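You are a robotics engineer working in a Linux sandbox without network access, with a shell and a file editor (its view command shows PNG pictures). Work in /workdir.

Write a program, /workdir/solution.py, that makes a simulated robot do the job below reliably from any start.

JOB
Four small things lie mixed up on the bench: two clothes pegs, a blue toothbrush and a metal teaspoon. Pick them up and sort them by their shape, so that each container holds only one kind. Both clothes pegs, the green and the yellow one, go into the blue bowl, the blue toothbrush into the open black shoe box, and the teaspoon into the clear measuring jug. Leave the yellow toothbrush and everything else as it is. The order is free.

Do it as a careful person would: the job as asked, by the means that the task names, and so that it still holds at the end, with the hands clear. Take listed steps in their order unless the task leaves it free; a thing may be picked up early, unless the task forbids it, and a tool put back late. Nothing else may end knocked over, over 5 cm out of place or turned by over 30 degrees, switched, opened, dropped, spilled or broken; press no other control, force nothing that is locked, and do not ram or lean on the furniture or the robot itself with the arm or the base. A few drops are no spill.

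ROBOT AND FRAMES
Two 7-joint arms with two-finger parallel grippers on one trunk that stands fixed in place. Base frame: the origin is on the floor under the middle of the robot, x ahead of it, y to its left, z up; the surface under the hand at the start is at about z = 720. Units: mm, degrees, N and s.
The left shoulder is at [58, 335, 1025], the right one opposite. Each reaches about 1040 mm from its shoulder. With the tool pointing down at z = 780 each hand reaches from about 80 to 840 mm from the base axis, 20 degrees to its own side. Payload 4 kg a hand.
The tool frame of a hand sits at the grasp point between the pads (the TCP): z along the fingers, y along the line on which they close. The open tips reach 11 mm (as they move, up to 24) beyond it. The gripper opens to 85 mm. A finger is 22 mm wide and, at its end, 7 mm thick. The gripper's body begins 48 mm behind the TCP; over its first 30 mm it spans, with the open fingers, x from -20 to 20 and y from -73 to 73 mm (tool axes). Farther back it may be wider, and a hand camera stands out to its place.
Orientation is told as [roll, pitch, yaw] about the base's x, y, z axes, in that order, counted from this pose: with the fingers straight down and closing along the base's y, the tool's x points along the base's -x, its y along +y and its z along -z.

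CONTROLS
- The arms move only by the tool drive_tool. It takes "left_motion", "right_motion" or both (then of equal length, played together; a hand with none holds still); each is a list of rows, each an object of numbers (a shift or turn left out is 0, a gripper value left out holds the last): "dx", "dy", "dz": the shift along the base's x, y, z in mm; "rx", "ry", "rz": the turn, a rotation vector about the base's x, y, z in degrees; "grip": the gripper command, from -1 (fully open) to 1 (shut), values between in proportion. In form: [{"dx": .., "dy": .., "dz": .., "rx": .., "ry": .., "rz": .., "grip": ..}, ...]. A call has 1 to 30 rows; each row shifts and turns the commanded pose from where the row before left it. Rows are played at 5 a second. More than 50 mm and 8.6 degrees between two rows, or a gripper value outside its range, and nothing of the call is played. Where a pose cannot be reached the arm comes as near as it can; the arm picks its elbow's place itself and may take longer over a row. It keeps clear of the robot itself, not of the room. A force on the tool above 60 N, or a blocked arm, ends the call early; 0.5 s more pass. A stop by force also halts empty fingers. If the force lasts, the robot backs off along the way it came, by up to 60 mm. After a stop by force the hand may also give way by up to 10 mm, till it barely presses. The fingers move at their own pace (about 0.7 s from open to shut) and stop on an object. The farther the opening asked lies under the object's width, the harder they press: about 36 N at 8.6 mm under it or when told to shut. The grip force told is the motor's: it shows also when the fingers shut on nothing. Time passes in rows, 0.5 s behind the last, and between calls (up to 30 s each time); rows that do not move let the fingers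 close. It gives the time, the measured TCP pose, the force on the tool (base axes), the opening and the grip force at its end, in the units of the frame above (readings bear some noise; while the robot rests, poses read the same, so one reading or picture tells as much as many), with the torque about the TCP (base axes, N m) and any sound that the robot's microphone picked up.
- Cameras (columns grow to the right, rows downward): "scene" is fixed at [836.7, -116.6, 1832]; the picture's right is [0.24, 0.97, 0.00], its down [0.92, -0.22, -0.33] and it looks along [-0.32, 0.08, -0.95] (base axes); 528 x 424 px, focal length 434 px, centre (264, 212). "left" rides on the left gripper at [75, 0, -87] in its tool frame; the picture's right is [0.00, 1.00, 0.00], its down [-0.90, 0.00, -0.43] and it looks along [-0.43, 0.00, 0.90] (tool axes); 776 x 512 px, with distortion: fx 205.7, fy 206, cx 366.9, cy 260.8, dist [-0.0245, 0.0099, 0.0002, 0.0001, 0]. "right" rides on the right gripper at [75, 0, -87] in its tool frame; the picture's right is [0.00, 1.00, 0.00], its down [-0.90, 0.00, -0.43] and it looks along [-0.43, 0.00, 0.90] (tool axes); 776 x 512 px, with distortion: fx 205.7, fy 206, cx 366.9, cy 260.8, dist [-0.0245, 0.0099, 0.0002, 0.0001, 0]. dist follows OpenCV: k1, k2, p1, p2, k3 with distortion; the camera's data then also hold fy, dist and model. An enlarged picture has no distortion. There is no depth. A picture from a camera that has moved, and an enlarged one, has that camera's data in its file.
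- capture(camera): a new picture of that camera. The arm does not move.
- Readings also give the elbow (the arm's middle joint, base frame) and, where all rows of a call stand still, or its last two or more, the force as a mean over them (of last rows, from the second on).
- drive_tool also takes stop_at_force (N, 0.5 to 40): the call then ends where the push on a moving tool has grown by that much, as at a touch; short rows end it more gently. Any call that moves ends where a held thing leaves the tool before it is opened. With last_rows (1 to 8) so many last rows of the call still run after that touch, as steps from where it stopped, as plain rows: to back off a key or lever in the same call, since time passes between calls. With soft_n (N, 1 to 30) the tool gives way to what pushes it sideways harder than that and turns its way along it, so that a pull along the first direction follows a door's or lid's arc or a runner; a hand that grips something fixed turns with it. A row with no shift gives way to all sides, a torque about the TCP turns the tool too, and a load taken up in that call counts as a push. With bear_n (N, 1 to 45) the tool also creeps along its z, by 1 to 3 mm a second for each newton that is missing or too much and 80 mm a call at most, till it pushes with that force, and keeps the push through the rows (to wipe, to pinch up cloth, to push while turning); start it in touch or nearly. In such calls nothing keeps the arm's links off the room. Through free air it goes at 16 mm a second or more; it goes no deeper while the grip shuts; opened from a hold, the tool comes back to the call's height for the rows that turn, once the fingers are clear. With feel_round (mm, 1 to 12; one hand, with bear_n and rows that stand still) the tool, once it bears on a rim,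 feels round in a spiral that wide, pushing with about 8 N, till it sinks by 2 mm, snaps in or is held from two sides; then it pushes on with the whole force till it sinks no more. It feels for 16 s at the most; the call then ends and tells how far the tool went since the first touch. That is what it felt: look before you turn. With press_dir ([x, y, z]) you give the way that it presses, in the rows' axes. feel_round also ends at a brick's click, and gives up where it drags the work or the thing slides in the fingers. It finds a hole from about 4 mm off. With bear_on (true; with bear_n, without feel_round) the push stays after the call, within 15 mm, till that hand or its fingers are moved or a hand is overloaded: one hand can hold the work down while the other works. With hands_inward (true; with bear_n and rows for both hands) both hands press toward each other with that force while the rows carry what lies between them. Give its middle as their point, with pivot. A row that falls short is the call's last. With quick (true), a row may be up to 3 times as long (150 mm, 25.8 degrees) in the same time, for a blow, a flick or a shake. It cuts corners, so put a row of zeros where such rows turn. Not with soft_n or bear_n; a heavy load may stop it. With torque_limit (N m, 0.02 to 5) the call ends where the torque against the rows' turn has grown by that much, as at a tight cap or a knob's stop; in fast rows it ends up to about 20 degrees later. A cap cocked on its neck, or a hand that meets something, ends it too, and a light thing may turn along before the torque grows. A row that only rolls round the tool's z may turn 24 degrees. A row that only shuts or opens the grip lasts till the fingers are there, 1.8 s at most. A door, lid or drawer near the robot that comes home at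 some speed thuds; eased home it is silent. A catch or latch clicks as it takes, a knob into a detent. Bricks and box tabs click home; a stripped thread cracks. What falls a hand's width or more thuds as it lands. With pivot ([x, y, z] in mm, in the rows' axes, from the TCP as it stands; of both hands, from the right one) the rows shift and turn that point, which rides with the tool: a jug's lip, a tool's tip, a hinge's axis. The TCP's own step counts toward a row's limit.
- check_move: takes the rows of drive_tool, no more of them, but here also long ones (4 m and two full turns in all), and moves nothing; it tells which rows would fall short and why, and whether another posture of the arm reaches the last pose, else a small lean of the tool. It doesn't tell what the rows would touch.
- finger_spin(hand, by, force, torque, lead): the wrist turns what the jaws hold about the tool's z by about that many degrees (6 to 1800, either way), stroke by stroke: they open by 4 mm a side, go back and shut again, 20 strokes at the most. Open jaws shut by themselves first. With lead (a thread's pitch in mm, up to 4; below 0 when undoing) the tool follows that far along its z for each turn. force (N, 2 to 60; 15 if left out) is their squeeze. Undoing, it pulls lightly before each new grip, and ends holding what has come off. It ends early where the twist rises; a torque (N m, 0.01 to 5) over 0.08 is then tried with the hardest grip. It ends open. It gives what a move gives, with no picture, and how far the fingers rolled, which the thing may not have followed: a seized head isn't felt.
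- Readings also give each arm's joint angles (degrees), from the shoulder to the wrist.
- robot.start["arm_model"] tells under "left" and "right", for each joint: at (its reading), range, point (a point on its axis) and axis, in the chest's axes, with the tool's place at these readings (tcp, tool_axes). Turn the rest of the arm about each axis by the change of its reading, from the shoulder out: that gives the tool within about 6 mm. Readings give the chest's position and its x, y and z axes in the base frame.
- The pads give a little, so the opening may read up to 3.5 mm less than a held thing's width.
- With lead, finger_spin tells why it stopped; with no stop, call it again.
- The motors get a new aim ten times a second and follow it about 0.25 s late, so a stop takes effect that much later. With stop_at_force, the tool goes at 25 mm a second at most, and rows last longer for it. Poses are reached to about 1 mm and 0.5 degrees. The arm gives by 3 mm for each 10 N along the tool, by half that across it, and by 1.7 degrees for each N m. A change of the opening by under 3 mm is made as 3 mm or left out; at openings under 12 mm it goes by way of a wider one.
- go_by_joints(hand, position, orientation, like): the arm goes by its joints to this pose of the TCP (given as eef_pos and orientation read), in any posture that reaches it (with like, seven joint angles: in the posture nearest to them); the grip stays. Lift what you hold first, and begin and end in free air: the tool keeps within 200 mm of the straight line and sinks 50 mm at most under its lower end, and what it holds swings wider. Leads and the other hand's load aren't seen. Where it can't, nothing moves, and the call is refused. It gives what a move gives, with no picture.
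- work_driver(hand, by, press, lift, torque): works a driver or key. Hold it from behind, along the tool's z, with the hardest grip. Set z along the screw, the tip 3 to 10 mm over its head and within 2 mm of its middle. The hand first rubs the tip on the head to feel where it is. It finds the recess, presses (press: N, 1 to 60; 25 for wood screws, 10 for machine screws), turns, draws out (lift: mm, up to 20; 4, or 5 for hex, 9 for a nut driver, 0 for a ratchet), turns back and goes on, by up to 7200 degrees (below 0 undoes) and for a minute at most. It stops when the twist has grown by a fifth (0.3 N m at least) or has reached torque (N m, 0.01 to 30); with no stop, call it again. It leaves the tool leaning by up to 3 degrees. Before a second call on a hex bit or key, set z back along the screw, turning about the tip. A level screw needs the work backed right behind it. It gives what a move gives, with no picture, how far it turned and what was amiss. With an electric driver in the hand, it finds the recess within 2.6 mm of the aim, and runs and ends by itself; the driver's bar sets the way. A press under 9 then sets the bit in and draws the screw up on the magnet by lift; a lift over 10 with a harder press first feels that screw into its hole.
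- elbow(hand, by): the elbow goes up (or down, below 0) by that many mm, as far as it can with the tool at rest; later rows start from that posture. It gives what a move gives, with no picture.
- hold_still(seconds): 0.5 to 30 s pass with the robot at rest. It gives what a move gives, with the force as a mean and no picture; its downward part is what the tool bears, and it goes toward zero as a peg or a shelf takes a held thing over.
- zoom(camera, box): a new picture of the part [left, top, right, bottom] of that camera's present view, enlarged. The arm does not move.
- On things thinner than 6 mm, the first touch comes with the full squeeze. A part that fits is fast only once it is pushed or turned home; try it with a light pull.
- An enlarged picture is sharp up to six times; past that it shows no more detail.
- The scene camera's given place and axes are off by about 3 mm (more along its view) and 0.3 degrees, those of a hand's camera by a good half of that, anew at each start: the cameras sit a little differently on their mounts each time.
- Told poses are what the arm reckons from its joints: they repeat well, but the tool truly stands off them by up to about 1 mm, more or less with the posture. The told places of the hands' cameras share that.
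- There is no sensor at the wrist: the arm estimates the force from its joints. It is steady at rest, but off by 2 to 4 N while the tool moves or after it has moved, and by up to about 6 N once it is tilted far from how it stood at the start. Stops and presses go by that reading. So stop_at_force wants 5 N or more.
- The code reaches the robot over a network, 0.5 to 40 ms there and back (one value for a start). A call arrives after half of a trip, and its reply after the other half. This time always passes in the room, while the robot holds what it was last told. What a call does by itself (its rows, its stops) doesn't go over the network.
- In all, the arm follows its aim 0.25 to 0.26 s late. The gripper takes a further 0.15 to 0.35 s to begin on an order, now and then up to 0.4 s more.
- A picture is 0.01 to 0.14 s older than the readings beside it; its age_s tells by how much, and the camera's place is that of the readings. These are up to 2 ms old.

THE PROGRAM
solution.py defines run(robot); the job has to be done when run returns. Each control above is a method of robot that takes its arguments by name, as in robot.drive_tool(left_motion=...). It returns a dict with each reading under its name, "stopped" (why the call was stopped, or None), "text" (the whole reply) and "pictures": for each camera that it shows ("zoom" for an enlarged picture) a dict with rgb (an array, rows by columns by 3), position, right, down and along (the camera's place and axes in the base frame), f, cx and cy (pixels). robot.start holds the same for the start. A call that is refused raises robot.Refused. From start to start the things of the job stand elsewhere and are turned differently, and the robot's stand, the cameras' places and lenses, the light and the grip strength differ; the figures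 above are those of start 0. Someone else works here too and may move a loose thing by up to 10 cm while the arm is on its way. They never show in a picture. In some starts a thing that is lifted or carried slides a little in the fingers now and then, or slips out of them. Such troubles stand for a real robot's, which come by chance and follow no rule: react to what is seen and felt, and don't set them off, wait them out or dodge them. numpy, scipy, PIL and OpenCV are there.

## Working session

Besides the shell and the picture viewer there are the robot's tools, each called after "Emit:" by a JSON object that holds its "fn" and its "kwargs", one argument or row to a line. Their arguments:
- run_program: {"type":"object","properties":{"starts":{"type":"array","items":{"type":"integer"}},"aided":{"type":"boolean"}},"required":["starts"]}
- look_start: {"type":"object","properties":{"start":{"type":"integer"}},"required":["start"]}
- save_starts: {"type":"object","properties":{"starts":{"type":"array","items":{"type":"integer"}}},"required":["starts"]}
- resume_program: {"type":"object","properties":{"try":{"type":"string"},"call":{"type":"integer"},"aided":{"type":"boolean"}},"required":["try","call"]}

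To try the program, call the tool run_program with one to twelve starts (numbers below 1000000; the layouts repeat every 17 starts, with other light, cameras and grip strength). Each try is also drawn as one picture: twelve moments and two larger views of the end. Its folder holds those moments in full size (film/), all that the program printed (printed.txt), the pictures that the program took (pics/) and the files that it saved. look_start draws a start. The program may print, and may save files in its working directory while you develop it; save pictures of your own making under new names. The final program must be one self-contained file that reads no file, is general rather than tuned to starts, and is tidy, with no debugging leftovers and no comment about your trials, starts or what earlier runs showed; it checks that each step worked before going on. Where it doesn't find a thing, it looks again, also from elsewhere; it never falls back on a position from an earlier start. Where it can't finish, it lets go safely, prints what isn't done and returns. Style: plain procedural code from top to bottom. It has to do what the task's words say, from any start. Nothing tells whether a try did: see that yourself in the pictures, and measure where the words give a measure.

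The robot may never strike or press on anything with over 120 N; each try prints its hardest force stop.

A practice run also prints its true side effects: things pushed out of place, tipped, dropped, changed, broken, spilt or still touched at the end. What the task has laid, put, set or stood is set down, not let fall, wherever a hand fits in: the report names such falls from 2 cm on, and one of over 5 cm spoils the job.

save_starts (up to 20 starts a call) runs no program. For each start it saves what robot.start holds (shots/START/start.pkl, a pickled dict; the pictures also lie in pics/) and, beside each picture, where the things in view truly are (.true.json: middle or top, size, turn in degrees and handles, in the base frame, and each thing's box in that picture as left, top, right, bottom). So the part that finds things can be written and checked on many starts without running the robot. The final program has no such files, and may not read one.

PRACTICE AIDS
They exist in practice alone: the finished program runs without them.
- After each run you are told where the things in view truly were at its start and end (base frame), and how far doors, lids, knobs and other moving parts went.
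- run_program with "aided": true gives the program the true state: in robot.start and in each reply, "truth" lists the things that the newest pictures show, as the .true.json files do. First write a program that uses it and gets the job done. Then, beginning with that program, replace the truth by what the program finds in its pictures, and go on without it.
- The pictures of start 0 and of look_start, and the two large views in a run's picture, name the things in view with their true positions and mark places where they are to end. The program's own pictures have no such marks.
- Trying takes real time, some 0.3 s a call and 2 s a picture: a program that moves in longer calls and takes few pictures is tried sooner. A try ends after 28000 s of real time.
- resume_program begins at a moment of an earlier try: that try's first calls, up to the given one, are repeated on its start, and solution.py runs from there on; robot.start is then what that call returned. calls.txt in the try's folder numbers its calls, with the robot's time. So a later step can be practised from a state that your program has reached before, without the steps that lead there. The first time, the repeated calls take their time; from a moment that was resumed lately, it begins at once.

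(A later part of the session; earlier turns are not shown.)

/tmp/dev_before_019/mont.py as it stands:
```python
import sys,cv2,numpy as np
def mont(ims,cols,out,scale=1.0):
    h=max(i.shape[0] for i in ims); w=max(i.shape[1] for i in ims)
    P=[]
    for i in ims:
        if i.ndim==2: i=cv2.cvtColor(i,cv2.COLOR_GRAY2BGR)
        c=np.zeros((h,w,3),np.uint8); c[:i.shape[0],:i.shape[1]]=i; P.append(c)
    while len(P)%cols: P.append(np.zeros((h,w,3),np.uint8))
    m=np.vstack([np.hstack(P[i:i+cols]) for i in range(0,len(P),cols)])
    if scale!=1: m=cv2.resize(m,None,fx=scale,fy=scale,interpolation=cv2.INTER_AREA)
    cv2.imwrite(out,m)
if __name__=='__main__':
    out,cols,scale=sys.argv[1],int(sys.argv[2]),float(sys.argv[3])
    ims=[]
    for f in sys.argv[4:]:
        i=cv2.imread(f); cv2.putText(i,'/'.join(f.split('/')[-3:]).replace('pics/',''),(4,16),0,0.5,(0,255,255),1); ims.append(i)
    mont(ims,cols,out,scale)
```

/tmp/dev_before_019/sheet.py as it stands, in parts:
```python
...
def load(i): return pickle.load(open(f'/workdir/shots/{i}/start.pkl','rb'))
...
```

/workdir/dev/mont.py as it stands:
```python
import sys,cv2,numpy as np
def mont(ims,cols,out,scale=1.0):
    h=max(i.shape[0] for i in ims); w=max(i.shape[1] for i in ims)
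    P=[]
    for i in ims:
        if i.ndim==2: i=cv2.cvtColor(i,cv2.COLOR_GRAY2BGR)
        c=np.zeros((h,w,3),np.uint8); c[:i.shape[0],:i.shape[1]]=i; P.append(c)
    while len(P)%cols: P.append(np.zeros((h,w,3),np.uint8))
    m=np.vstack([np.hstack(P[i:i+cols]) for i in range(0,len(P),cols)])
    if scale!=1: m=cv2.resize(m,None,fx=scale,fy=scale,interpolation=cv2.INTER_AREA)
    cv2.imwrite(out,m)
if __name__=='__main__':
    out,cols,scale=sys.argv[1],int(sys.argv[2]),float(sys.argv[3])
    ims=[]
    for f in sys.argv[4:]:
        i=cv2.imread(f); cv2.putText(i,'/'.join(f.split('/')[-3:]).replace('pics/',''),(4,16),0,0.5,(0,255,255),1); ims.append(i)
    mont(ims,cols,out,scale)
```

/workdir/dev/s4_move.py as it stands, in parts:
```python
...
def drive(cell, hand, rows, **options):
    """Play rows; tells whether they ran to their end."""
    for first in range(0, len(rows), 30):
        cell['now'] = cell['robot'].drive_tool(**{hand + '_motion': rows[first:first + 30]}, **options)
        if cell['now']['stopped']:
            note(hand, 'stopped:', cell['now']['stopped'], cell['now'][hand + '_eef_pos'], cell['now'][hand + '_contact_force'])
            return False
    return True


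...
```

Emit:
{"fn": "run_program", "kwargs": {
  "starts": [2024,2025,2026,2027,2028,2029,2030,2031,2032,2033,2034,2035]
}}

```text
start 2024: the program ran to its end; ended at 269 s after 135 calls; force stops 0; side effects: none; picture: runs/028_start2024/film.png
truly, at the start (base frame, mm): clothes peg middle [471.0, 249.0, 725.0], turned 87.0 degrees; rinsing bowl middle [578.0, 300.0, 762.0], turned 3.0 degrees; clothes peg middle [606.0, 86.0, 725.0], turned 172.0 degrees; spare toothbrush middle [355.0, -11.0, 728.0], turned 105.0 degrees; shoe box middle [670.0, -40.0, 778.0], turned 0.0 degrees; teaspoon middle [390.0, -137.0, 727.0], turned -3.0 degrees; measuring jug middle [410.0, -316.0, 792.0], turned 112.0 degrees; peg arm middle [478.0, 256.0, 725.0], turned to -0.0 degrees (shut 0.0, open 13.0); peg arm middle [600.0, 93.0, 725.0], turned to -0.0 degrees (shut 0.0, open 13.0)
truly, at the end (base frame, mm): clothes peg middle [574.0, 303.0, 729.0], turned 14.0 degrees; rinsing bowl middle [578.0, 300.0, 762.0], turned 2.0 degrees; clothes peg middle [581.0, 296.0, 739.0], turned -75.0 degrees; spare toothbrush middle [666.0, -39.0, 732.0], turned 0.0 degrees; shoe box middle [670.0, -40.0, 778.0], turned 0.0 degrees; teaspoon middle [403.0, -337.0, 783.0], turned 31.0 degrees; measuring jug middle [410.0, -316.0, 792.0], turned 112.0 degrees
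truly, parts that move: peg arm turns from 0 (shut) to 13 (open) degrees: -0 at the start, -0 to -0 on the way, -0 at the end; peg arm turns from 0 (shut) to 13 (open) degrees: -0 at the start, -0 to -0 on the way, -0 at the end; peg arm turns from 0 (shut) to 13 (open) degrees: 2.6 at the start, 2.6 to 2.6 on the way, 2.6 at the end; peg arm turns from 0 (shut) to 13 (open) degrees: 2.9 at the start, 2.9 to 2.9 on the way, 2.9 at the end; peg arm turns from 0 (shut) to 13 (open) degrees: 2.9 at the start, 2.9 to 2.9 on the way, 2.9 at the end; peg arm turns from 0 (shut) to 13 (open) degrees: 2.8 at the start, 2.8 to 2.8 on the way, 2.8 at the end; peg arm turns from 0 (shut) to 13 (open) degrees: 2.9 at the start, 2.9 to 2.9 on the way, 2.9 at the end; peg arm turns from 0 (shut) to 13 (open) degrees: -0 at the start, -0 to -0 on the way, -0 at the end

start 2025: the program ran to its end; ended at 376 s after 182 calls; force stops 0; side effects: none; picture: runs/028_start2025/film.png
truly, at the start (base frame, mm): clothes peg middle [474.0, 67.0, 725.0], turned -176.0 degrees; rinsing bowl middle [510.0, 292.0, 762.0], turned 54.0 degrees; clothes peg middle [333.0, 92.0, 725.0], turned -116.0 degrees; spare toothbrush middle [306.0, -123.0, 728.0], turned -118.0 degrees; shoe box middle [620.0, -90.0, 778.0], turned 0.0 degrees; teaspoon middle [391.0, -160.0, 727.0], turned -85.0 degrees; measuring jug middle [335.0, -487.0, 792.0], turned -158.0 degrees; peg arm middle [467.0, 73.0, 725.0], turned to -0.0 degrees (shut 0.0, open 13.0); peg arm middle [324.0, 89.0, 725.0], turned to -0.0 degrees (shut 0.0, open 13.0); wire drying stand middle [638.0, -435.0, 784.0], turned -90.0 degrees
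truly, at the end (base frame, mm): clothes peg middle [510.0, 292.0, 729.0], turned 0.0 degrees; rinsing bowl middle [510.0, 292.0, 762.0], turned 54.0 degrees; clothes peg middle [504.0, 301.0, 738.0], turned 66.0 degrees; spare toothbrush middle [619.0, -92.0, 732.0], turned 180.0 degrees; shoe box middle [620.0, -90.0, 778.0], turned 0.0 degrees; teaspoon middle [346.0, -484.0, 775.0], turned 78.0 degrees; measuring jug middle [335.0, -487.0, 792.0], turned -158.0 degrees
truly, parts that move: peg arm turns from 0 (shut) to 13 (open) degrees: -0 at the start, -0 to -0 on the way, -0 at the end; peg arm turns from 0 (shut) to 13 (open) degrees: -0 at the start, -0 to -0 on the way, -0 at the end; peg arm turns from 0 (shut) to 13 (open) degrees: -0 at the start, -0 to -0 on the way, -0 at the end; peg arm turns from 0 (shut) to 13 (open) degrees: -0 at the start, -0 to -0 on the way, -0 at the end; peg arm turns from 0 (shut) to 13 (open) degrees: -0 at the start, -0 to -0 on the way, -0 at the end; peg arm turns from 0 (shut) to 13 (open) degrees: -0 at the start, -0 to -0 on the way, -0 at the end; peg arm turns from 0 (shut) to 13 (open) degrees: -0 at the start, -0 to -0 on the way, -0 at the end; peg arm turns from 0 (shut) to 13 (open) degrees: -0 at the start, -0 to -0 on the way, -0 at the end

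start 2026: the program ran to its end; ended at 259 s after 139 calls; force stops 0; side effects: none; picture: runs/028_start2026/film.png
truly, at the start (base frame, mm): clothes peg middle [360.0, 237.0, 725.0], turned -112.0 degrees; rinsing bowl middle [554.0, 321.0, 762.0], turned -60.0 degrees; clothes peg middle [541.0, 140.0, 725.0], turned 139.0 degrees; spare toothbrush middle [364.0, 125.0, 728.0], turned -39.0 degrees; shoe box middle [670.0, -40.0, 778.0], turned 0.0 degrees; teaspoon middle [366.0, -78.0, 727.0], turned 62.0 degrees; measuring jug middle [428.0, -457.0, 792.0], turned -155.0 degrees; peg arm middle [351.0, 233.0, 725.0], turned to -0.0 degrees (shut 0.0, open 13.0); peg arm middle [540.0, 150.0, 725.0], turned to -0.0 degrees (shut 0.0, open 13.0)
truly, at the end (base frame, mm): clothes peg middle [556.0, 319.0, 729.0], turned -105.0 degrees; rinsing bowl middle [554.0, 321.0, 762.0], turned -60.0 degrees; clothes peg middle [544.0, 322.0, 738.0], turned -172.0 degrees; spare toothbrush middle [683.0, 0.0, 731.0], turned 164.0 degrees; shoe box middle [670.0, -40.0, 778.0], turned 0.0 degrees; teaspoon middle [442.0, -471.0, 786.0], turned 91.0 degrees; measuring jug middle [428.0, -457.0, 792.0], turned -155.0 degrees
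truly, parts that move: peg arm turns from 0 (shut) to 13 (open) degrees: -0 at the start, -0 to -0 on the way, -0 at the end; peg arm turns from 0 (shut) to 13 (open) degrees: -0 at the start, -0 to -0 on the way, -0 at the end; peg arm turns from 0 (shut) to 13 (open) degrees: -0 at the start, -0 to -0 on the way, -0 at the end; peg arm turns from 0 (shut) to 13 (open) degrees: -0 at the start, -0 to -0 on the way, -0 at the end; peg arm turns from 0 (shut) to 13 (open) degrees: -0 at the start, -0 to -0 on the way, -0 at the end; peg arm turns from 0 (shut) to 13 (open) degrees: -0 at the start, -0 to -0 on the way, -0 at the end; peg arm turns from 0 (shut) to 13 (open) degrees: -0 at the start, -0 to -0 on the way, -0 at the end; peg arm turns from 0 (shut) to 13 (open) degrees: -0 at the start, -0 to -0 on the way, -0 at the end

start 2027: the program ran to its end; ended at 302 s after 153 calls; force stops 0; side effects: none; picture: runs/028_start2027/film.png
truly, at the start (base frame, mm): clothes peg middle [383.0, -108.0, 725.0], turned -90.0 degrees; rinsing bowl middle [433.0, 266.0, 762.0], turned 84.0 degrees; clothes peg middle [422.0, -19.0, 725.0], turned 155.0 degrees; spare toothbrush middle [326.0, 69.0, 728.0], turned -89.0 degrees; shoe box middle [670.0, -40.0, 778.0], turned 0.0 degrees; teaspoon middle [608.0, 97.0, 727.0], turned 174.0 degrees; measuring jug middle [419.0, -333.0, 792.0], turned 25.0 degrees; peg arm middle [418.0, -10.0, 725.0], turned to -0.0 degrees (shut 0.0, open 13.0); peg arm middle [377.0, -115.0, 725.0], turned to -0.0 degrees (shut 0.0, open 13.0)
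truly, at the end (base frame, mm): clothes peg middle [433.0, 268.0, 729.0], turned -15.0 degrees; rinsing bowl middle [433.0, 266.0, 762.0], turned 84.0 degrees; clothes peg middle [435.0, 274.0, 739.0], turned 61.0 degrees; spare toothbrush middle [668.0, -40.0, 732.0], turned -180.0 degrees; shoe box middle [670.0, -40.0, 778.0], turned 0.0 degrees; teaspoon middle [399.0, -339.0, 772.0], turned 28.0 degrees; measuring jug middle [419.0, -333.0, 792.0], turned 25.0 degrees; peg arm middle [444.0, 277.0, 737.0], turned to -0.0 degrees (shut 0.0, open 13.0)
truly, parts that move: peg arm turns from 0 (shut) to 13 (open) degrees: -0 at the start, -0 to -0 on the way, -0 at the end; peg arm turns from 0 (shut) to 13 (open) degrees: -0 at the start, -0 to -0 on the way, -0 at the end; peg arm turns from 0 (shut) to 13 (open) degrees: -0 at the start, -0 to -0 on the way, -0 at the end; peg arm turns from 0 (shut) to 13 (open) degrees: -0 at the start, -0 to -0 on the way, -0 at the end; peg arm turns from 0 (shut) to 13 (open) degrees: -0 at the start, -0 to -0 on the way, -0 at the end; peg arm turns from 0 (shut) to 13 (open) degrees: -0 at the start, -0 to -0 on the way, -0 at the end; peg arm turns from 0 (shut) to 13 (open) degrees: -0 at the start, -0 to -0 on the way, -0 at the end; peg arm turns from 0 (shut) to 13 (open) degrees: -0 at the start, -0 to -0 on the way, -0 at the end

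start 2028: the program ran to its end; ended at 279 s after 141 calls; force stops 0; side effects: none; picture: runs/028_start2028/film.png
truly, at the start (base frame, mm): clothes peg middle [554.0, 163.0, 725.0], turned -3.0 degrees; rinsing bowl middle [609.0, 351.0, 762.0], turned -162.0 degrees; clothes peg middle [328.0, 246.0, 725.0], turned -87.0 degrees; spare toothbrush middle [433.0, 121.0, 728.0], turned -56.0 degrees; shoe box middle [670.0, 10.0, 778.0], turned 0.0 degrees; teaspoon middle [464.0, -182.0, 727.0], turned 17.0 degrees; measuring jug middle [418.0, -374.0, 792.0], turned 25.0 degrees; wire drying stand middle [688.0, -335.0, 784.0], turned -90.0 degrees; peg arm middle [322.0, 239.0, 725.0], turned to -0.0 degrees (shut 0.0, open 13.0)
truly, at the end (base frame, mm): clothes peg middle [611.0, 352.0, 729.0], turned 96.0 degrees; rinsing bowl middle [609.0, 351.0, 762.0], turned -162.0 degrees; clothes peg middle [620.0, 351.0, 739.0], turned 15.0 degrees; spare toothbrush middle [670.0, 11.0, 732.0], turned 180.0 degrees; shoe box middle [670.0, 10.0, 778.0], turned 0.0 degrees; teaspoon middle [394.0, -396.0, 786.0], turned 55.0 degrees; measuring jug middle [418.0, -374.0, 792.0], turned 25.0 degrees
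truly, parts that move: peg arm turns from 0 (shut) to 13 (open) degrees: -0 at the start, -0 to -0 on the way, -0 at the end; peg arm turns from 0 (shut) to 13 (open) degrees: -0 at the start, -0 to -0 on the way, -0 at the end; peg arm turns from 0 (shut) to 13 (open) degrees: -0 at the start, -0 to -0 on the way, -0 at the end; peg arm turns from 0 (shut) to 13 (open) degrees: 0.9 at the start, 0.9 to 0.9 on the way, 0.9 at the end; peg arm turns from 0 (shut) to 13 (open) degrees: 1.2 at the start, 1.2 to 1.2 on the way, 1.2 at the end; peg arm turns from 0 (shut) to 13 (open) degrees: 1.2 at the start, 1.2 to 1.2 on the way, 1.2 at the end; peg arm turns from 0 (shut) to 13 (open) degrees: 1.1 at the start, 1.1 to 1.1 on the way, 1.1 at the end; peg arm turns from 0 (shut) to 13 (open) degrees: 1.1 at the start, 1.1 to 1.1 on the way, 1.1 at the end

start 2029: the program ran to its end; ended at 263 s after 125 calls; force stops 0; side effects: none; picture: runs/028_start2029/film.png
truly, at the start (base frame, mm): clothes peg middle [430.0, 225.0, 725.0], turned 2.0 degrees; rinsing bowl middle [545.0, 470.0, 762.0], turned 178.0 degrees; clothes peg middle [655.0, 168.0, 725.0], turned -20.0 degrees; spare toothbrush middle [360.0, 19.0, 728.0], turned 78.0 degrees; shoe box middle [670.0, 10.0, 778.0], turned 0.0 degrees; teaspoon middle [422.0, -5.0, 727.0], turned -85.0 degrees; measuring jug middle [397.0, -186.0, 792.0], turned -4.0 degrees; peg arm middle [437.0, 219.0, 725.0], turned to -0.0 degrees (shut 0.0, open 13.0)
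truly, at the end (base frame, mm): clothes peg middle [547.0, 469.0, 729.0], turned -105.0 degrees; rinsing bowl middle [545.0, 470.0, 762.0], turned 178.0 degrees; clothes peg middle [555.0, 469.0, 738.0], turned -15.0 degrees; spare toothbrush middle [626.0, -1.0, 731.0], turned -1.0 degrees; shoe box middle [670.0, 10.0, 778.0], turned 0.0 degrees; teaspoon middle [377.0, -168.0, 785.0], turned -75.0 degrees; measuring jug middle [397.0, -186.0, 792.0], turned -4.0 degrees
truly, parts that move: peg arm turns from 0 (shut) to 13 (open) degrees: -0 at the start, -0 to -0 on the way, -0 at the end; peg arm turns from 0 (shut) to 13 (open) degrees: -0 at the start, -0 to -0 on the way, -0 at the end; peg arm turns from 0 (shut) to 13 (open) degrees: -0 at the start, -0 to -0 on the way, -0 at the end; peg arm turns from 0 (shut) to 13 (open) degrees: -0 at the start, -0 to -0 on the way, -0 at the end; peg arm turns from 0 (shut) to 13 (open) degrees: -0 at the start, -0 to -0 on the way, -0 at the end; peg arm turns from 0 (shut) to 13 (open) degrees: -0 at the start, -0 to -0 on the way, -0 at the end; peg arm turns from 0 (shut) to 13 (open) degrees: -0 at the start, -0 to -0 on the way, -0 at the end; peg arm turns from 0 (shut) to 13 (open) degrees: -0 at the start, -0 to -0 on the way, -0 at the end

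start 2030: the program ran to its end; ended at 295 s after 157 calls; force stops 0; side effects: none; picture: runs/028_start2030/film.png
truly, at the start (base frame, mm): clothes peg middle [426.0, 235.0, 725.0], turned -119.0 degrees; rinsing bowl middle [562.0, 402.0, 762.0], turned -33.0 degrees; clothes peg middle [501.0, 157.0, 725.0], turned -73.0 degrees; spare toothbrush middle [407.0, -137.0, 728.0], turned 57.0 degrees; shoe box middle [720.0, -40.0, 778.0], turned 0.0 degrees; teaspoon middle [447.0, 81.0, 727.0], turned 8.0 degrees; measuring jug middle [464.0, -394.0, 792.0], turned 127.0 degrees
truly, at the end (base frame, mm): clothes peg middle [564.0, 399.0, 729.0], turned -105.0 degrees; rinsing bowl middle [562.0, 402.0, 762.0], turned -33.0 degrees; clothes peg middle [558.0, 405.0, 739.0], turned 14.0 degrees; spare toothbrush middle [717.0, -27.0, 731.0], turned 0.0 degrees; shoe box middle [720.0, -40.0, 778.0], turned 0.0 degrees; teaspoon middle [473.0, -424.0, 785.0], turned 88.0 degrees; measuring jug middle [464.0, -394.0, 792.0], turned 127.0 degrees
truly, parts that move: peg arm turns from 0 (shut) to 13 (open) degrees: -0 at the start, -0 to -0 on the way, -0 at the end; peg arm turns from 0 (shut) to 13 (open) degrees: -0 at the start, -0 to -0 on the way, -0 at the end; peg arm turns from 0 (shut) to 13 (open) degrees: -0 at the start, -0 to -0 on the way, -0 at the end; peg arm turns from 0 (shut) to 13 (open) degrees: -0 at the start, -0 to -0 on the way, -0 at the end; peg arm turns from 0 (shut) to 13 (open) degrees: -0 at the start, -0 to -0 on the way, -0 at the end; peg arm turns from 0 (shut) to 13 (open) degrees: -0 at the start, -0 to -0 on the way, -0 at the end; peg arm turns from 0 (shut) to 13 (open) degrees: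 -0 at the start, -0 to -0 on the way, -0 at the end; peg arm turns from 0 (shut) to 13 (open) degrees: -0 at the start, -0 to -0 on the way, -0 at the end

start 2031: the program ran to its end; ended at 278 s after 151 calls; force stops 0; side effects: none; picture: runs/028_start2031/film.png
truly, at the start (base frame, mm): clothes peg middle [588.0, 66.0, 725.0], turned -87.0 degrees; rinsing bowl middle [508.0, 378.0, 762.0], turned 98.0 degrees; clothes peg middle [540.0, 54.0, 725.0], turned -75.0 degrees; spare toothbrush middle [316.0, -108.0, 728.0], turned -91.0 degrees; shoe box middle [670.0, -90.0, 778.0], turned 0.0 degrees; teaspoon middle [445.0, -247.0, 727.0], turned 25.0 degrees; measuring jug middle [376.0, -429.0, 792.0], turned 166.0 degrees; wire drying stand middle [688.0, -435.0, 784.0], turned -90.0 degrees; peg arm middle [536.0, 46.0, 725.0], turned to -0.0 degrees (shut 0.0, open 13.0); peg arm middle [582.0, 58.0, 725.0], turned to -0.0 degrees (shut 0.0, open 13.0)
truly, at the end (base frame, mm): clothes peg middle [508.0, 379.0, 729.0], turned -104.0 degrees; rinsing bowl middle [508.0, 378.0, 762.0], turned 98.0 degrees; clothes peg middle [511.0, 380.0, 740.0], turned -15.0 degrees; spare toothbrush middle [655.0, -100.0, 732.0], turned 180.0 degrees; shoe box middle [654.0, -98.0, 778.0], turned 0.0 degrees; teaspoon middle [387.0, -448.0, 784.0], turned 74.0 degrees; measuring jug middle [376.0, -429.0, 792.0], turned 166.0 degrees
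truly, parts that move: peg arm turns from 0 (shut) to 13 (open) degrees: -0 at the start, -0 to -0 on the way, -0 at the end; peg arm turns from 0 (shut) to 13 (open) degrees: -0 at the start, -0 to -0 on the way, -0 at the end; peg arm turns from 0 (shut) to 13 (open) degrees: -0 at the start, -0 to -0 on the way, -0 at the end; peg arm turns from 0 (shut) to 13 (open) degrees: -0 at the start, -0 to -0 on the way, -0 at the end; peg arm turns from 0 (shut) to 13 (open) degrees: -0 at the start, -0 to -0 on the way, -0 at the end; peg arm turns from 0 (shut) to 13 (open) degrees: -0 at the start, -0 to -0 on the way, -0 at the end; peg arm turns from 0 (shut) to 13 (open) degrees: -0 at the start, -0 to -0 on the way, -0 at the end; peg arm turns from 0 (shut) to 13 (open) degrees: -0 at the start, -0 to -0 on the way, -0 at the end

start 2032: the program ran to its end; ended at 770 s after 325 calls; force stops 0; side effects: shoe box was pushed out of place; picture: runs/028_start2032/film.png
truly, at the start (base frame, mm): clothes peg middle [458.0, 209.0, 725.0], turned 22.0 degrees; rinsing bowl middle [678.0, 370.0, 762.0], turned -178.0 degrees; clothes peg middle [396.0, 162.0, 725.0], turned -105.0 degrees; spare toothbrush middle [432.0, -103.0, 728.0], turned -87.0 degrees; shoe box middle [720.0, -40.0, 778.0], turned 0.0 degrees; teaspoon middle [464.0, 41.0, 727.0], turned -166.0 degrees; measuring jug middle [464.0, -486.0, 792.0], turned 117.0 degrees; peg arm middle [388.0, 157.0, 725.0], turned to -0.0 degrees (shut 0.0, open 13.0); peg arm middle [467.0, 205.0, 725.0], turned to -0.0 degrees (shut 0.0, open 13.0)
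truly, at the end (base frame, mm): clothes peg middle [679.0, 370.0, 729.0], turned 45.0 degrees; rinsing bowl middle [678.0, 370.0, 762.0], turned -178.0 degrees; clothes peg middle [661.0, 378.0, 735.0], turned 78.0 degrees; spare toothbrush middle [430.0, -71.0, 731.0], turned -89.0 degrees; shoe box middle [576.0, -76.0, 778.0], turned -2.0 degrees; teaspoon middle [468.0, 44.0, 727.0], turned -173.0 degrees; measuring jug middle [464.0, -486.0, 792.0], turned 117.0 degrees
truly, parts that move: peg arm turns from 0 (shut) to 13 (open) degrees: -0 at the start, -0 to -0 on the way, -0 at the end; peg arm turns from 0 (shut) to 13 (open) degrees: -0 at the start, -0 to -0 on the way, -0 at the end; peg arm turns from 0 (shut) to 13 (open) degrees: -0 at the start, -0 to -0 on the way, -0 at the end; peg arm turns from 0 (shut) to 13 (open) degrees: -0 at the start, -0 to -0 on the way, -0 at the end; peg arm turns from 0 (shut) to 13 (open) degrees: -0 at the start, -0 to -0 on the way, -0 at the end; peg arm turns from 0 (shut) to 13 (open) degrees: -0 at the start, -0 to -0 on the way, -0 at the end; peg arm turns from 0 (shut) to 13 (open) degrees: -0 at the start, -0 to -0 on the way, -0 at the end; peg arm turns from 0 (shut) to 13 (open) degrees: -0 at the start, -0 to -0 on the way, -0 at the end
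Not done: the teaspoon is not in the jug.

start 2033: the program ran to its end; ended at 334 s after 159 calls; force stops 0; side effects: none; picture: runs/028_start2033/film.png
truly, at the start (base frame, mm): clothes peg middle [565.0, 146.0, 725.0], turned 34.0 degrees; rinsing bowl middle [487.0, 313.0, 762.0], turned 104.0 degrees; clothes peg middle [283.0, 129.0, 725.0], turned -66.0 degrees; spare toothbrush middle [286.0, -177.0, 728.0], turned -99.0 degrees; shoe box middle [620.0, -40.0, 778.0], turned 0.0 degrees; teaspoon middle [345.0, -3.0, 727.0], turned 16.0 degrees; measuring jug middle [402.0, -453.0, 792.0], turned -76.0 degrees; wire drying stand middle [638.0, -385.0, 784.0], turned -90.0 degrees
truly, at the end (base frame, mm): clothes peg middle [489.0, 311.0, 729.0], turned -105.0 degrees; rinsing bowl middle [487.0, 313.0, 762.0], turned 104.0 degrees; clothes peg middle [494.0, 305.0, 739.0], turned -19.0 degrees; spare toothbrush middle [637.0, -49.0, 732.0], turned -177.0 degrees; shoe box middle [620.0, -40.0, 778.0], turned 0.0 degrees; teaspoon middle [400.0, -459.0, 787.0], turned 90.0 degrees; measuring jug middle [402.0, -453.0, 792.0], turned -76.0 degrees; desk fan vanes middle [660.0, -643.0, 985.0], turned to 0.0 degrees (shut 0.0, open 180.0)
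truly, parts that move: desk fan vanes turns from 0 (shut) to 180 (open) degrees: 0 at the start, 0 to 0 on the way, 0 at the end; peg arm turns from 0 (shut) to 13 (open) degrees: -0 at the start, -0 to -0 on the way, -0 at the end; peg arm turns from 0 (shut) to 13 (open) degrees: -0 at the start, -0 to -0 on the way, -0 at the end; peg arm turns from 0 (shut) to 13 (open) degrees: -0 at the start, -0 to -0 on the way, -0 at the end; peg arm turns from 0 (shut) to 13 (open) degrees: -0 at the start, -0 to -0 on the way, -0 at the end; peg arm turns from 0 (shut) to 13 (open) degrees: -0 at the start, -0 to -0 on the way, -0 at the end; peg arm turns from 0 (shut) to 13 (open) degrees: -0 at the start, -0 to -0 on the way, -0 at the end; peg arm turns from 0 (shut) to 13 (open) degrees: -0 at the start, -0 to -0 on the way, -0 at the end

start 2034: the program ran to its end; ended at 258 s after 141 calls; force stops 0; side effects: none; picture: runs/028_start2034/film.png
truly, at the start (base frame, mm): clothes peg middle [416.0, 302.0, 725.0], turned -17.0 degrees; rinsing bowl middle [603.0, 248.0, 762.0], turned 164.0 degrees; clothes peg middle [445.0, 159.0, 725.0], turned 171.0 degrees; spare toothbrush middle [359.0, 41.0, 728.0], turned -124.0 degrees; shoe box middle [670.0, -40.0, 778.0], turned 0.0 degrees; teaspoon middle [462.0, -217.0, 727.0], turned -10.0 degrees; measuring jug middle [380.0, -420.0, 792.0], turned -83.0 degrees; peg arm middle [421.0, 294.0, 725.0], turned to -0.0 degrees (shut 0.0, open 13.0); peg arm middle [439.0, 166.0, 725.0], turned to -0.0 degrees (shut 0.0, open 13.0)
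truly, at the end (base frame, mm): clothes peg middle [602.0, 248.0, 729.0], turned 45.0 degrees; rinsing bowl middle [603.0, 248.0, 762.0], turned 164.0 degrees; clothes peg middle [594.0, 254.0, 738.0], turned 134.0 degrees; spare toothbrush middle [667.0, -42.0, 732.0], turned 180.0 degrees; shoe box middle [670.0, -40.0, 778.0], turned 0.0 degrees; teaspoon middle [368.0, -418.0, 784.0], turned 61.0 degrees; measuring jug middle [380.0, -420.0, 792.0], turned -83.0 degrees
truly, parts that move: peg arm turns from 0 (shut) to 13 (open) degrees: -0 at the start, -0 to -0 on the way, -0 at the end; peg arm turns from 0 (shut) to 13 (open) degrees: -0 at the start, -0 to -0 on the way, -0 at the end; peg arm turns from 0 (shut) to 13 (open) degrees: -0 at the start, -0 to -0 on the way, -0 at the end; peg arm turns from 0 (shut) to 13 (open) degrees: -0 at the start, -0 to -0 on the way, -0 at the end; peg arm turns from 0 (shut) to 13 (open) degrees: -0 at the start, -0 to -0 on the way, -0 at the end; peg arm turns from 0 (shut) to 13 (open) degrees: -0 at the start, -0 to -0 on the way, -0 at the end; peg arm turns from 0 (shut) to 13 (open) degrees: -0 at the start, -0 to -0 on the way, -0 at the end; peg arm turns from 0 (shut) to 13 (open) degrees: -0 at the start, -0 to -0 on the way, -0 at the end

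start 2035: the program ran to its end; ended at 291 s after 151 calls; force stops 0; side effects: none; picture: runs/028_start2035/film.png
truly, at the start (base frame, mm): clothes peg middle [591.0, 204.0, 725.0], turned -162.0 degrees; rinsing bowl middle [412.0, 371.0, 762.0], turned -85.0 degrees; clothes peg middle [589.0, 128.0, 725.0], turned 144.0 degrees; spare toothbrush middle [362.0, -32.0, 728.0], turned 71.0 degrees; shoe box middle [670.0, -40.0, 778.0], turned 0.0 degrees; teaspoon middle [453.0, -106.0, 727.0], turned 82.0 degrees; measuring jug middle [389.0, -510.0, 792.0], turned -122.0 degrees; peg arm middle [587.0, 138.0, 725.0], turned to -0.0 degrees (shut 0.0, open 13.0); peg arm middle [582.0, 208.0, 725.0], turned to -0.0 degrees (shut 0.0, open 13.0); wire drying stand middle [688.0, -385.0, 784.0], turned -90.0 degrees
truly, at the end (base frame, mm): clothes peg middle [411.0, 369.0, 729.0], turned -165.0 degrees; rinsing bowl middle [412.0, 371.0, 762.0], turned -85.0 degrees; clothes peg middle [417.0, 365.0, 739.0], turned -100.0 degrees; spare toothbrush middle [671.0, -40.0, 732.0], turned 0.0 degrees; shoe box middle [670.0, -40.0, 778.0], turned 0.0 degrees; teaspoon middle [399.0, -513.0, 784.0], turned 90.0 degrees; measuring jug middle [389.0, -510.0, 792.0], turned -122.0 degrees; peg arm middle [417.0, 356.0, 743.0], turned to -0.0 degrees (shut 0.0, open 13.0); peg arm middle [403.0, 373.0, 729.0], turned to -0.0 degrees (shut 0.0, open 13.0)
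truly, parts that move: peg arm turns from 0 (shut) to 13 (open) degrees: -0 at the start, -0 to -0 on the way, -0 at the end; peg arm turns from 0 (shut) to 13 (open) degrees: -0 at the start, -0 to -0 on the way, -0 at the end; peg arm turns from 0 (shut) to 13 (open) degrees: -0 at the start, -0 to -0 on the way, -0 at the end; peg arm turns from 0 (shut) to 13 (open) degrees: -0 at the start, -0 to -0 on the way, -0 at the end; peg arm turns from 0 (shut) to 13 (open) degrees: -0 at the start, -0 to -0 on the way, -0 at the end; peg arm turns from 0 (shut) to 13 (open) degrees: -0 at the start, -0 to -0 on the way, -0 at the end; peg arm turns from 0 (shut) to 13 (open) degrees: -0 at the start, -0 to -0 on the way, -0 at the end; peg arm turns from 0 (shut) to 13 (open) degrees: -0 at the start, -0 to -0 on the way, -0 at the end
```

View /workdir/runs/028_start2032/film.png

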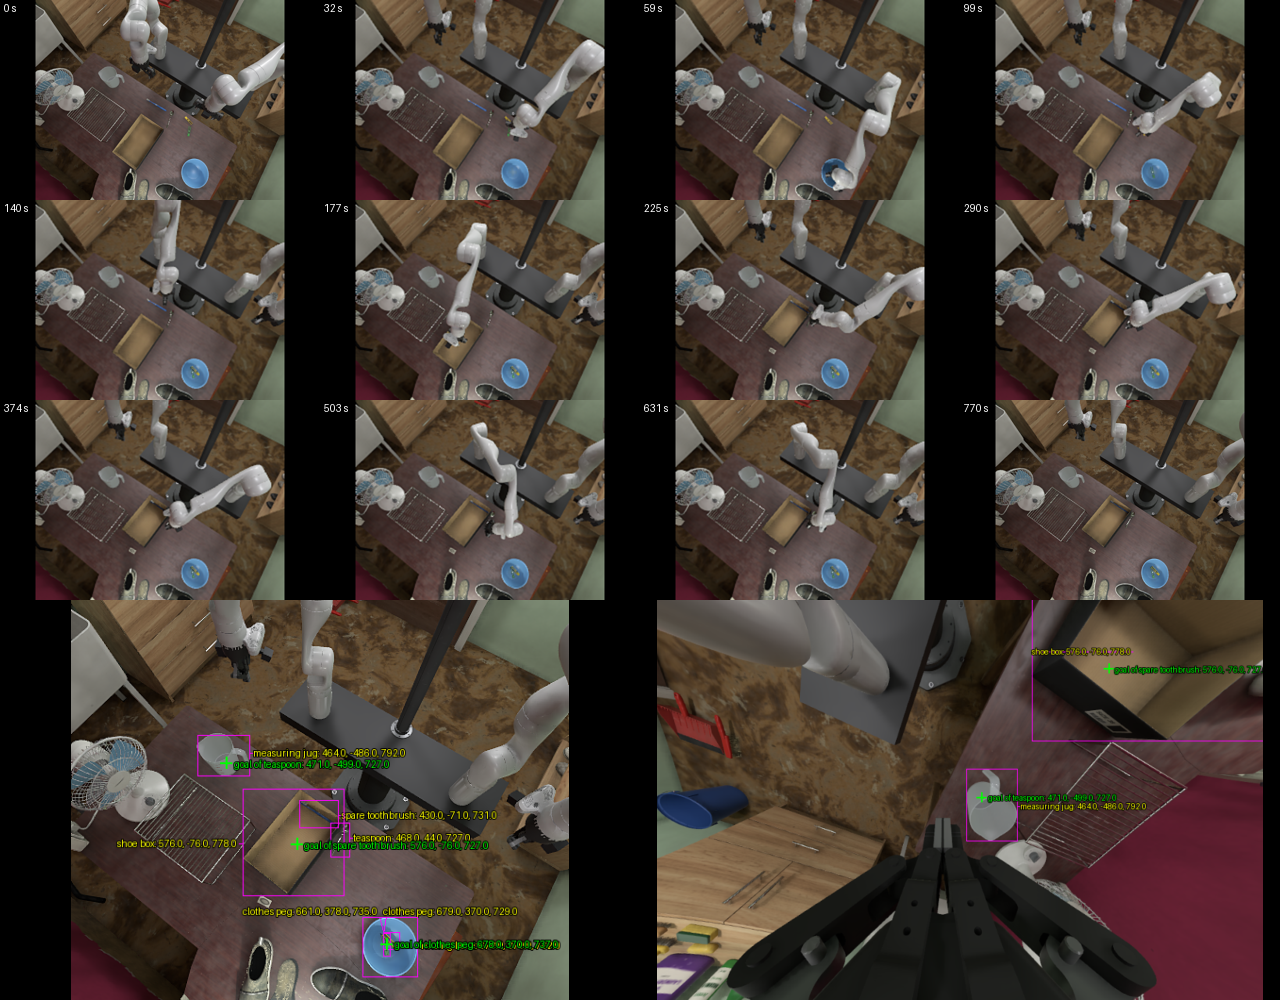

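```bash
cd /workdir && sed 's/drive_tool/d/;s/ s / /' runs/028_start2032/calls.txt | tr '\n' ';'; echo; ls runs/028_start2032/pics | grep png | grep -v zoom | tr '\n' ' '; ls runs/028_start2032/film
```

```text
1 3.1 d;2 5.8 d;3 5.8 zoom;4 5.9 zoom;5 5.9 zoom;6 6.0 zoom;7 16.8 d;8 16.8 capture;9 16.9 zoom;10 24.9 d;11 24.9 capture;12 25.0 zoom;13 26.2 capture;14 26.2 zoom;15 28.0 check_move;16 29.8 d;17 31.9 d;18 39.6 d;19 39.6 capture;20 41.9 d;21 42.6 d;22 43.9 d;23 44.7 d;24 45.8 d;25 46.4 check_move;26 49.1 d;27 49.8 d;28 49.9 capture;29 54.1 d;30 54.1 capture;31 58.6 d;32 59.7 d;33 61.9 d;34 63.0 d;35 63.0 capture;36 63.1 zoom;37 67.9 d;38 67.9 capture;39 68.0 zoom;40 69.5 check_move;41 70.6 d;42 75.5 d;43 83.3 d;44 83.3 capture;45 85.4 d;46 86.1 d;47 87.4 d;48 88.2 d;49 89.5 d;50 99.5 check_move;51 106.0 d;52 106.9 d;53 107.7 d;54 107.7 capture;55 110.8 d;56 110.8 capture;57 115.2 d;58 116.4 d;59 118.3 d;60 120.0 d;61 121.1 elbow;62 121.1 capture;63 121.2 zoom;64 129.5 d;65 132.4 d;66 133.4 elbow;67 133.5 capture;68 133.5 zoom;69 140.2 d;70 140.2 capture;71 140.3 zoom;72 141.2 capture;73 141.3 zoom;74 142.6 check_move;75 144.1 d;76 149.3 d;77 157.0 d;78 157.0 capture;79 159.0 d;80 159.8 d;81 161.1 d;82 161.9 d;83 163.0 d;84 163.5 check_move;85 167.8 d;86 168.5 d;87 168.6 capture;88 171.1 d;89 171.1 capture;90 172.7 d;91 173.0 check_move;92 173.9 d;93 174.6 d;94 174.7 capture;95 177.2 d;96 177.2 capture;97 178.8 d;98 179.1 check_move;99 180.0 d;100 180.8 d;101 180.8 capture;102 183.3 d;103 183.3 capture;104 184.9 d;105 185.2 check_move;106 188.7 d;107 190.6 d;108 190.9 check_move;109 191.8 d;110 193.7 d;111 194.6 d;112 196.4 d;113 197.5 d;114 198.3 d;115 201.4 d;116 201.4 zoom;117 201.4 zoom;118 201.5 zoom;119 201.5 zoom;120 212.6 d;121 212.7 capture;122 212.7 zoom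;123 221.1 check_move;124 223.2 d;125 225.2 d;126 232.5 d;127 234.6 d;128 239.0 d;129 241.2 d;130 245.1 d;131 249.0 d;132 250.0 elbow;133 250.1 capture;134 250.1 zoom;135 253.8 d;136 253.8 capture;137 253.9 zoom;138 261.5 check_move;139 263.6 d;140 265.3 d;141 272.9 d;142 275.0 d;143 277.1 d;144 279.3 d;145 286.1 d;146 289.9 d;147 291.8 elbow;148 291.8 capture;149 291.9 zoom;150 300.4 check_move;151 301.9 d;152 304.0 d;153 311.6 d;154 313.7 d;155 318.0 d;156 320.1 d;157 323.9 d;158 328.4 d;159 328.4 capture;160 328.4 zoom;161 331.7 d;162 331.7 capture;163 331.8 zoom;164 339.8 check_move;165 340.6 d;166 342.3 d;167 350.0 d;168 352.2 d;169 354.3 d;170 356.6 d;171 362.5 d;172 366.4 d;173 366.4 capture;174 366.4 zoom;175 373.8 check_move;176 375.3 d;177 377.2 d;178 384.6 d;179 386.8 d;180 391.2 d;181 393.4 d;182 397.8 d;183 402.3 d;184 402.3 capture;185 402.4 zoom;186 405.9 d;187 405.9 capture;188 406.0 zoom;189 413.1 check_move;190 413.9 d;191 416.5 d;192 424.2 d;193 426.3 d;194 428.4 d;195 430.6 d;196 437.2 d;197 441.1 d;198 442.6 elbow;199 442.6 capture;200 442.7 zoom;201 449.5 check_move;202 451.0 d;203 452.9 d;204 460.5 d;205 462.8 d;206 467.1 d;207 469.2 d;208 472.9 d;209 477.4 d;210 477.4 capture;211 477.5 zoom;212 480.7 d;213 480.8 capture;214 480.8 zoom;215 488.1 check_move;216 488.9 d;217 490.7 d;218 499.1 d;219 501.4 d;220 503.5 d;221 506.4 d;222 512.9 d;223 516.0 d;224 517.8 elbow;225 517.8 capture;226 517.9 zoom;227 524.9 check_move;228 525.6 d;229 527.5 d;230 535.1 d;231 537.4 d;232 541.8 d;233 544.0 d;234 548.0 d;235 551.8 d;236 551.8 capture;237 551.9 zoom;238 554.8 d;239 554.8 capture;240 554.9 zoom;241 562.5 check_move;242 563.2 d;243 564.9 d;244 572.3 d;245 574.6 d;246 577.7 d;247 579.8 d;248 582.8 d;249 582.8 capture;250 582.8 zoom;251 585.5 d;252 585.6 capture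;253 585.6 zoom;254 594.0 check_move;255 594.8 d;256 596.1 d;257 603.6 d;258 605.7 d;259 608.8 d;260 611.0 d;261 613.2 d;262 613.2 capture;263 613.3 zoom;264 620.4 check_move;265 621.8 d;266 623.2 d;267 630.5 d;268 632.5 d;269 635.6 d;270 637.8 d;271 640.0 d;272 640.0 capture;273 640.1 zoom;274 642.6 d;275 642.7 capture;276 642.7 zoom;277 651.1 check_move;278 651.8 d;279 653.1 d;280 660.5 d;281 662.6 d;282 665.7 d;283 667.8 d;284 670.2 d;285 670.2 capture;286 670.2 zoom;287 673.0 d;288 673.0 capture;289 673.1 zoom;290 681.2 check_move;291 681.9 d;292 683.2 d;293 690.6 d;294 692.8 d;295 695.9 d;296 698.0 d;297 701.0 d;298 701.1 capture;299 701.1 zoom;300 703.8 d;301 703.8 capture;302 703.9 zoom;303 711.8 check_move;304 712.5 d;305 715.0 d;306 722.6 d;307 724.7 d;308 726.9 d;309 729.1 d;310 735.0 d;311 738.9 d;312 739.0 capture;313 739.0 zoom;314 747.3 check_move;315 748.8 d;316 750.8 d;317 758.3 d;318 760.4 d;319 764.8 d;320 766.9 d;321 769.9 d;322 769.9 zoom;323 769.9 zoom;324 770.0 zoom;325 770.0 zoom;
000_left.png 000_right.png 000_scene.png 010_left.png 014_left.png 016_left.png 024_left.png 035_left.png 037_left.png 043_left.png 047_left.png 055_left.png 068_left.png 070_left.png 077_left.png 083_right.png 087_right.png 089_right.png 096_right.png 107_right.png 109_right.png 114_right.png 117_right.png 122_right.png 124_right.png 145_left.png 159_right.png 163_right.png 177_left.png 190_right.png 193_right.png 205_left.png 218_right.png 221_right.png 234_left.png 247_right.png 250_right.png 263_left.png 275_right.png 278_right.png 289_right.png 292_right.png 303_right.png 314_right.png 317_right.png 328_right.png 331_right.png 342_right.png 345_right.png 357_left.png 00_0s.png
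01_32s.png
02_59s.png
03_99s.png
04_140s.png
05_177s.png
06_225s.png
07_290s.png
08_374s.png
09_503s.png
10_631s.png
11_770s.png
```

```bash
cd /workdir/runs/028_start2032/pics && python3 /workdir/dev/mont.py /tmp/m.png 4 0.55 107_right.png 109_right.png 114_right.png 117_right.png 122_right.png 124_right.png 145_left.png 159_right.png 163_right.png 177_left.png 190_right.png 193_right.png; for k in 107 109 114 117 122 124; do python3 -c "
import json;j=json.load(open('${k}_right.json'));print($k,j['position'],j['right'],j['along'])"; done
```

```text
107 [772.9, -44.0, 1033.4] [-0.0013, -1.0, 0.0032] [-0.2318, -0.0029, -0.9727]
109 [769.2, -41.8, 1010.5] [0.0009, -1.0, -0.0005] [-0.2278, 0.0003, -0.9737]
114 [768.3, -42.7, 1033.6] [-0.0006, -1.0, -0.0051] [-0.2351, 0.0051, -0.972]
117 [767.2, -40.6, 1010.9] [0.0002, -1.0, 0.0006] [-0.2226, -0.0005, -0.9749]
122 [768.3, -42.3, 1033.4] [0.0012, -1.0, -0.0023] [-0.2333, 0.0019, -0.9724]
124 [768.2, -42.9, 1010.8] [0.0013, -1.0, -0.0033] [-0.2319, 0.003, -0.9727]
```

View /tmp/m.png

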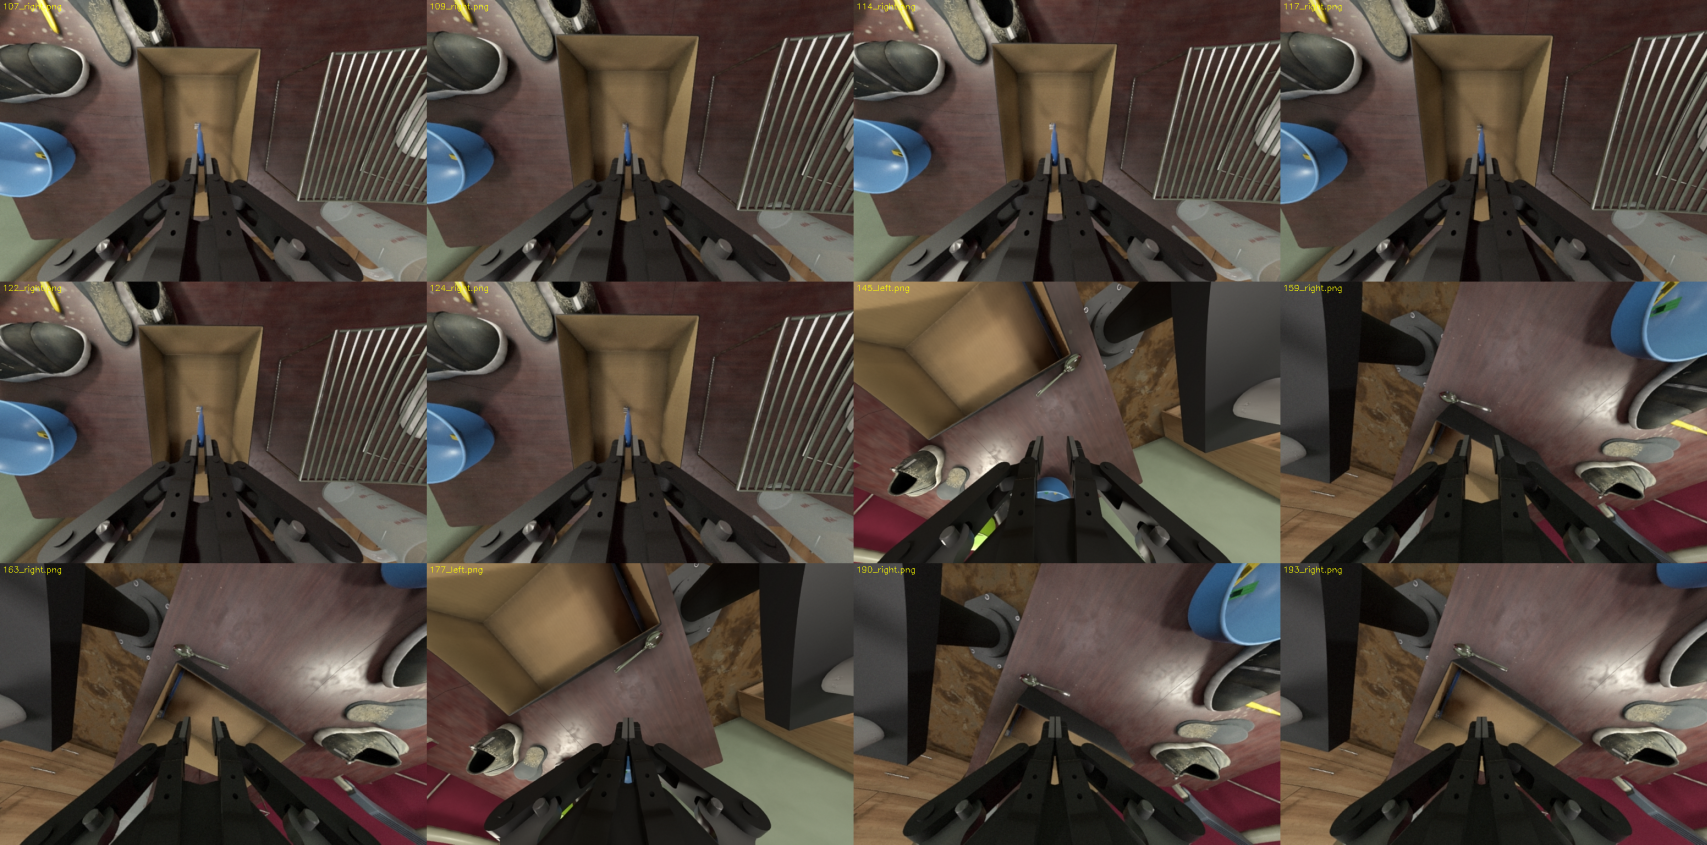

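```bash
cd /workdir && cat > solution.py <<'EOF'
import numpy as np
from scipy.spatial.transform import Rotation
def run(robot):
    for cam in ('right', 'scene'):
        r = robot.capture(camera=cam)
        A = Rotation.from_euler('xyz', r['right_orientation'], degrees=True).as_matrix() @ np.diag([-1., 1, -1])
        print(r['t'], r['right_eef_pos'], r['right_orientation'], r['right_gripper_width'], r['right_contact_force'])
        for t in r['truth']:
            if t['name'] in ('spare toothbrush', 'shoe box'):
                print(t, ((np.array(t['centre']) - r['right_eef_pos']) @ A).round(1))
    print(robot.start['text'][:600])
EOF
```

```text
(no output)
```

Emit:
{"fn": "resume_program", "kwargs": {
  "try": "028_start2032",
  "call": 83,
  "aided": true
}}

```text
start 2032: the program crashed; ended at 163 s after 1 calls; force stops 0; side effects: spare brush is still touched; picture: runs/029_start2032/film.png
truly, at the start (base frame, mm): clothes peg middle [458.0, 209.0, 725.0], turned 22.0 degrees; rinsing bowl middle [678.0, 370.0, 762.0], turned -178.0 degrees; clothes peg middle [396.0, 162.0, 725.0], turned -105.0 degrees; spare toothbrush middle [432.0, -103.0, 728.0], turned -87.0 degrees; shoe box middle [720.0, -40.0, 778.0], turned 0.0 degrees; teaspoon middle [464.0, 41.0, 727.0], turned -166.0 degrees; measuring jug middle [464.0, -486.0, 792.0], turned 117.0 degrees; peg arm middle [388.0, 157.0, 725.0], turned to -0.0 degrees (shut 0.0, open 13.0); peg arm middle [467.0, 205.0, 725.0], turned to -0.0 degrees (shut 0.0, open 13.0)
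truly, at the end (base frame, mm): clothes peg middle [679.0, 370.0, 729.0], turned 45.0 degrees; rinsing bowl middle [678.0, 370.0, 762.0], turned -178.0 degrees; clothes peg middle [661.0, 378.0, 735.0], turned 78.0 degrees; spare toothbrush middle [492.0, -103.0, 757.0], turned -87.0 degrees; shoe box middle [720.0, -40.0, 778.0], turned 0.0 degrees; teaspoon middle [464.0, 41.0, 727.0], turned -166.0 degrees; measuring jug middle [464.0, -486.0, 792.0], turned 117.0 degrees; wire drying stand middle [738.0, -385.0, 784.0], turned -90.0 degrees
truly, parts that move: peg arm turns from 0 (shut) to 13 (open) degrees: -0 at the start, -0 to -0 on the way, -0 at the end; peg arm turns from 0 (shut) to 13 (open) degrees: -0 at the start, -0 to -0 on the way, -0 at the end; peg arm turns from 0 (shut) to 13 (open) degrees: -0 at the start, -0 to -0 on the way, -0 at the end; peg arm turns from 0 (shut) to 13 (open) degrees: -0 at the start, -0 to -0 on the way, -0 at the end; peg arm turns from 0 (shut) to 13 (open) degrees: -0 at the start, -0 to -0 on the way, -0 at the end; peg arm turns from 0 (shut) to 13 (open) degrees: -0 at the start, -0 to -0 on the way, -0 at the end; peg arm turns from 0 (shut) to 13 (open) degrees: -0 at the start, -0 to -0 on the way, -0 at the end; peg arm turns from 0 (shut) to 13 (open) degrees: -0 at the start, -0 to -0 on the way, -0 at the end
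Traceback (most recent call last):
  File "solution.py", line 6, in run
    A = Rotation.from_euler('xyz', r['right_orientation'], degrees=True).as_matrix() @ np.diag([-1., 1, -1])
                                   ~^^^^^^^^^^^^^^^^^^^^^
KeyError: 'right_orientation'
```

Emit:
{"fn": "resume_program", "kwargs": {
  "try": "028_start2032",
  "call": 85,
  "aided": true
}}

```text
start 2032: the program crashed; ended at 167 s after 1 calls; force stops 0; side effects: none; picture: runs/030_start2032/film.png
truly, at the start (base frame, mm): clothes peg middle [458.0, 209.0, 725.0], turned 22.0 degrees; rinsing bowl middle [678.0, 370.0, 762.0], turned -178.0 degrees; clothes peg middle [396.0, 162.0, 725.0], turned -105.0 degrees; spare toothbrush middle [432.0, -103.0, 728.0], turned -87.0 degrees; shoe box middle [720.0, -40.0, 778.0], turned 0.0 degrees; teaspoon middle [464.0, 41.0, 727.0], turned -166.0 degrees; measuring jug middle [464.0, -486.0, 792.0], turned 117.0 degrees; peg arm middle [388.0, 157.0, 725.0], turned to -0.0 degrees (shut 0.0, open 13.0); peg arm middle [467.0, 205.0, 725.0], turned to -0.0 degrees (shut 0.0, open 13.0)
truly, at the end (base frame, mm): clothes peg middle [679.0, 370.0, 729.0], turned 45.0 degrees; rinsing bowl middle [678.0, 370.0, 762.0], turned -178.0 degrees; clothes peg middle [661.0, 378.0, 735.0], turned 78.0 degrees; spare toothbrush middle [629.0, -50.0, 731.0], turned -127.0 degrees; shoe box middle [720.0, -40.0, 778.0], turned 0.0 degrees; teaspoon middle [464.0, 41.0, 727.0], turned -166.0 degrees; measuring jug middle [464.0, -486.0, 792.0], turned 117.0 degrees; wire drying stand middle [738.0, -385.0, 784.0], turned -90.0 degrees; dusty trainer middle [1004.0, 78.0, 775.0], turned 25.0 degrees
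truly, parts that move: peg arm turns from 0 (shut) to 13 (open) degrees: -0 at the start, -0 to -0 on the way, -0 at the end; peg arm turns from 0 (shut) to 13 (open) degrees: -0 at the start, -0 to -0 on the way, -0 at the end
Traceback (most recent call last):
  File "solution.py", line 6, in run
    A = Rotation.from_euler('xyz', r['right_orientation'], degrees=True).as_matrix() @ np.diag([-1., 1, -1])
                                   ~^^^^^^^^^^^^^^^^^^^^^
KeyError: 'right_orientation'
```

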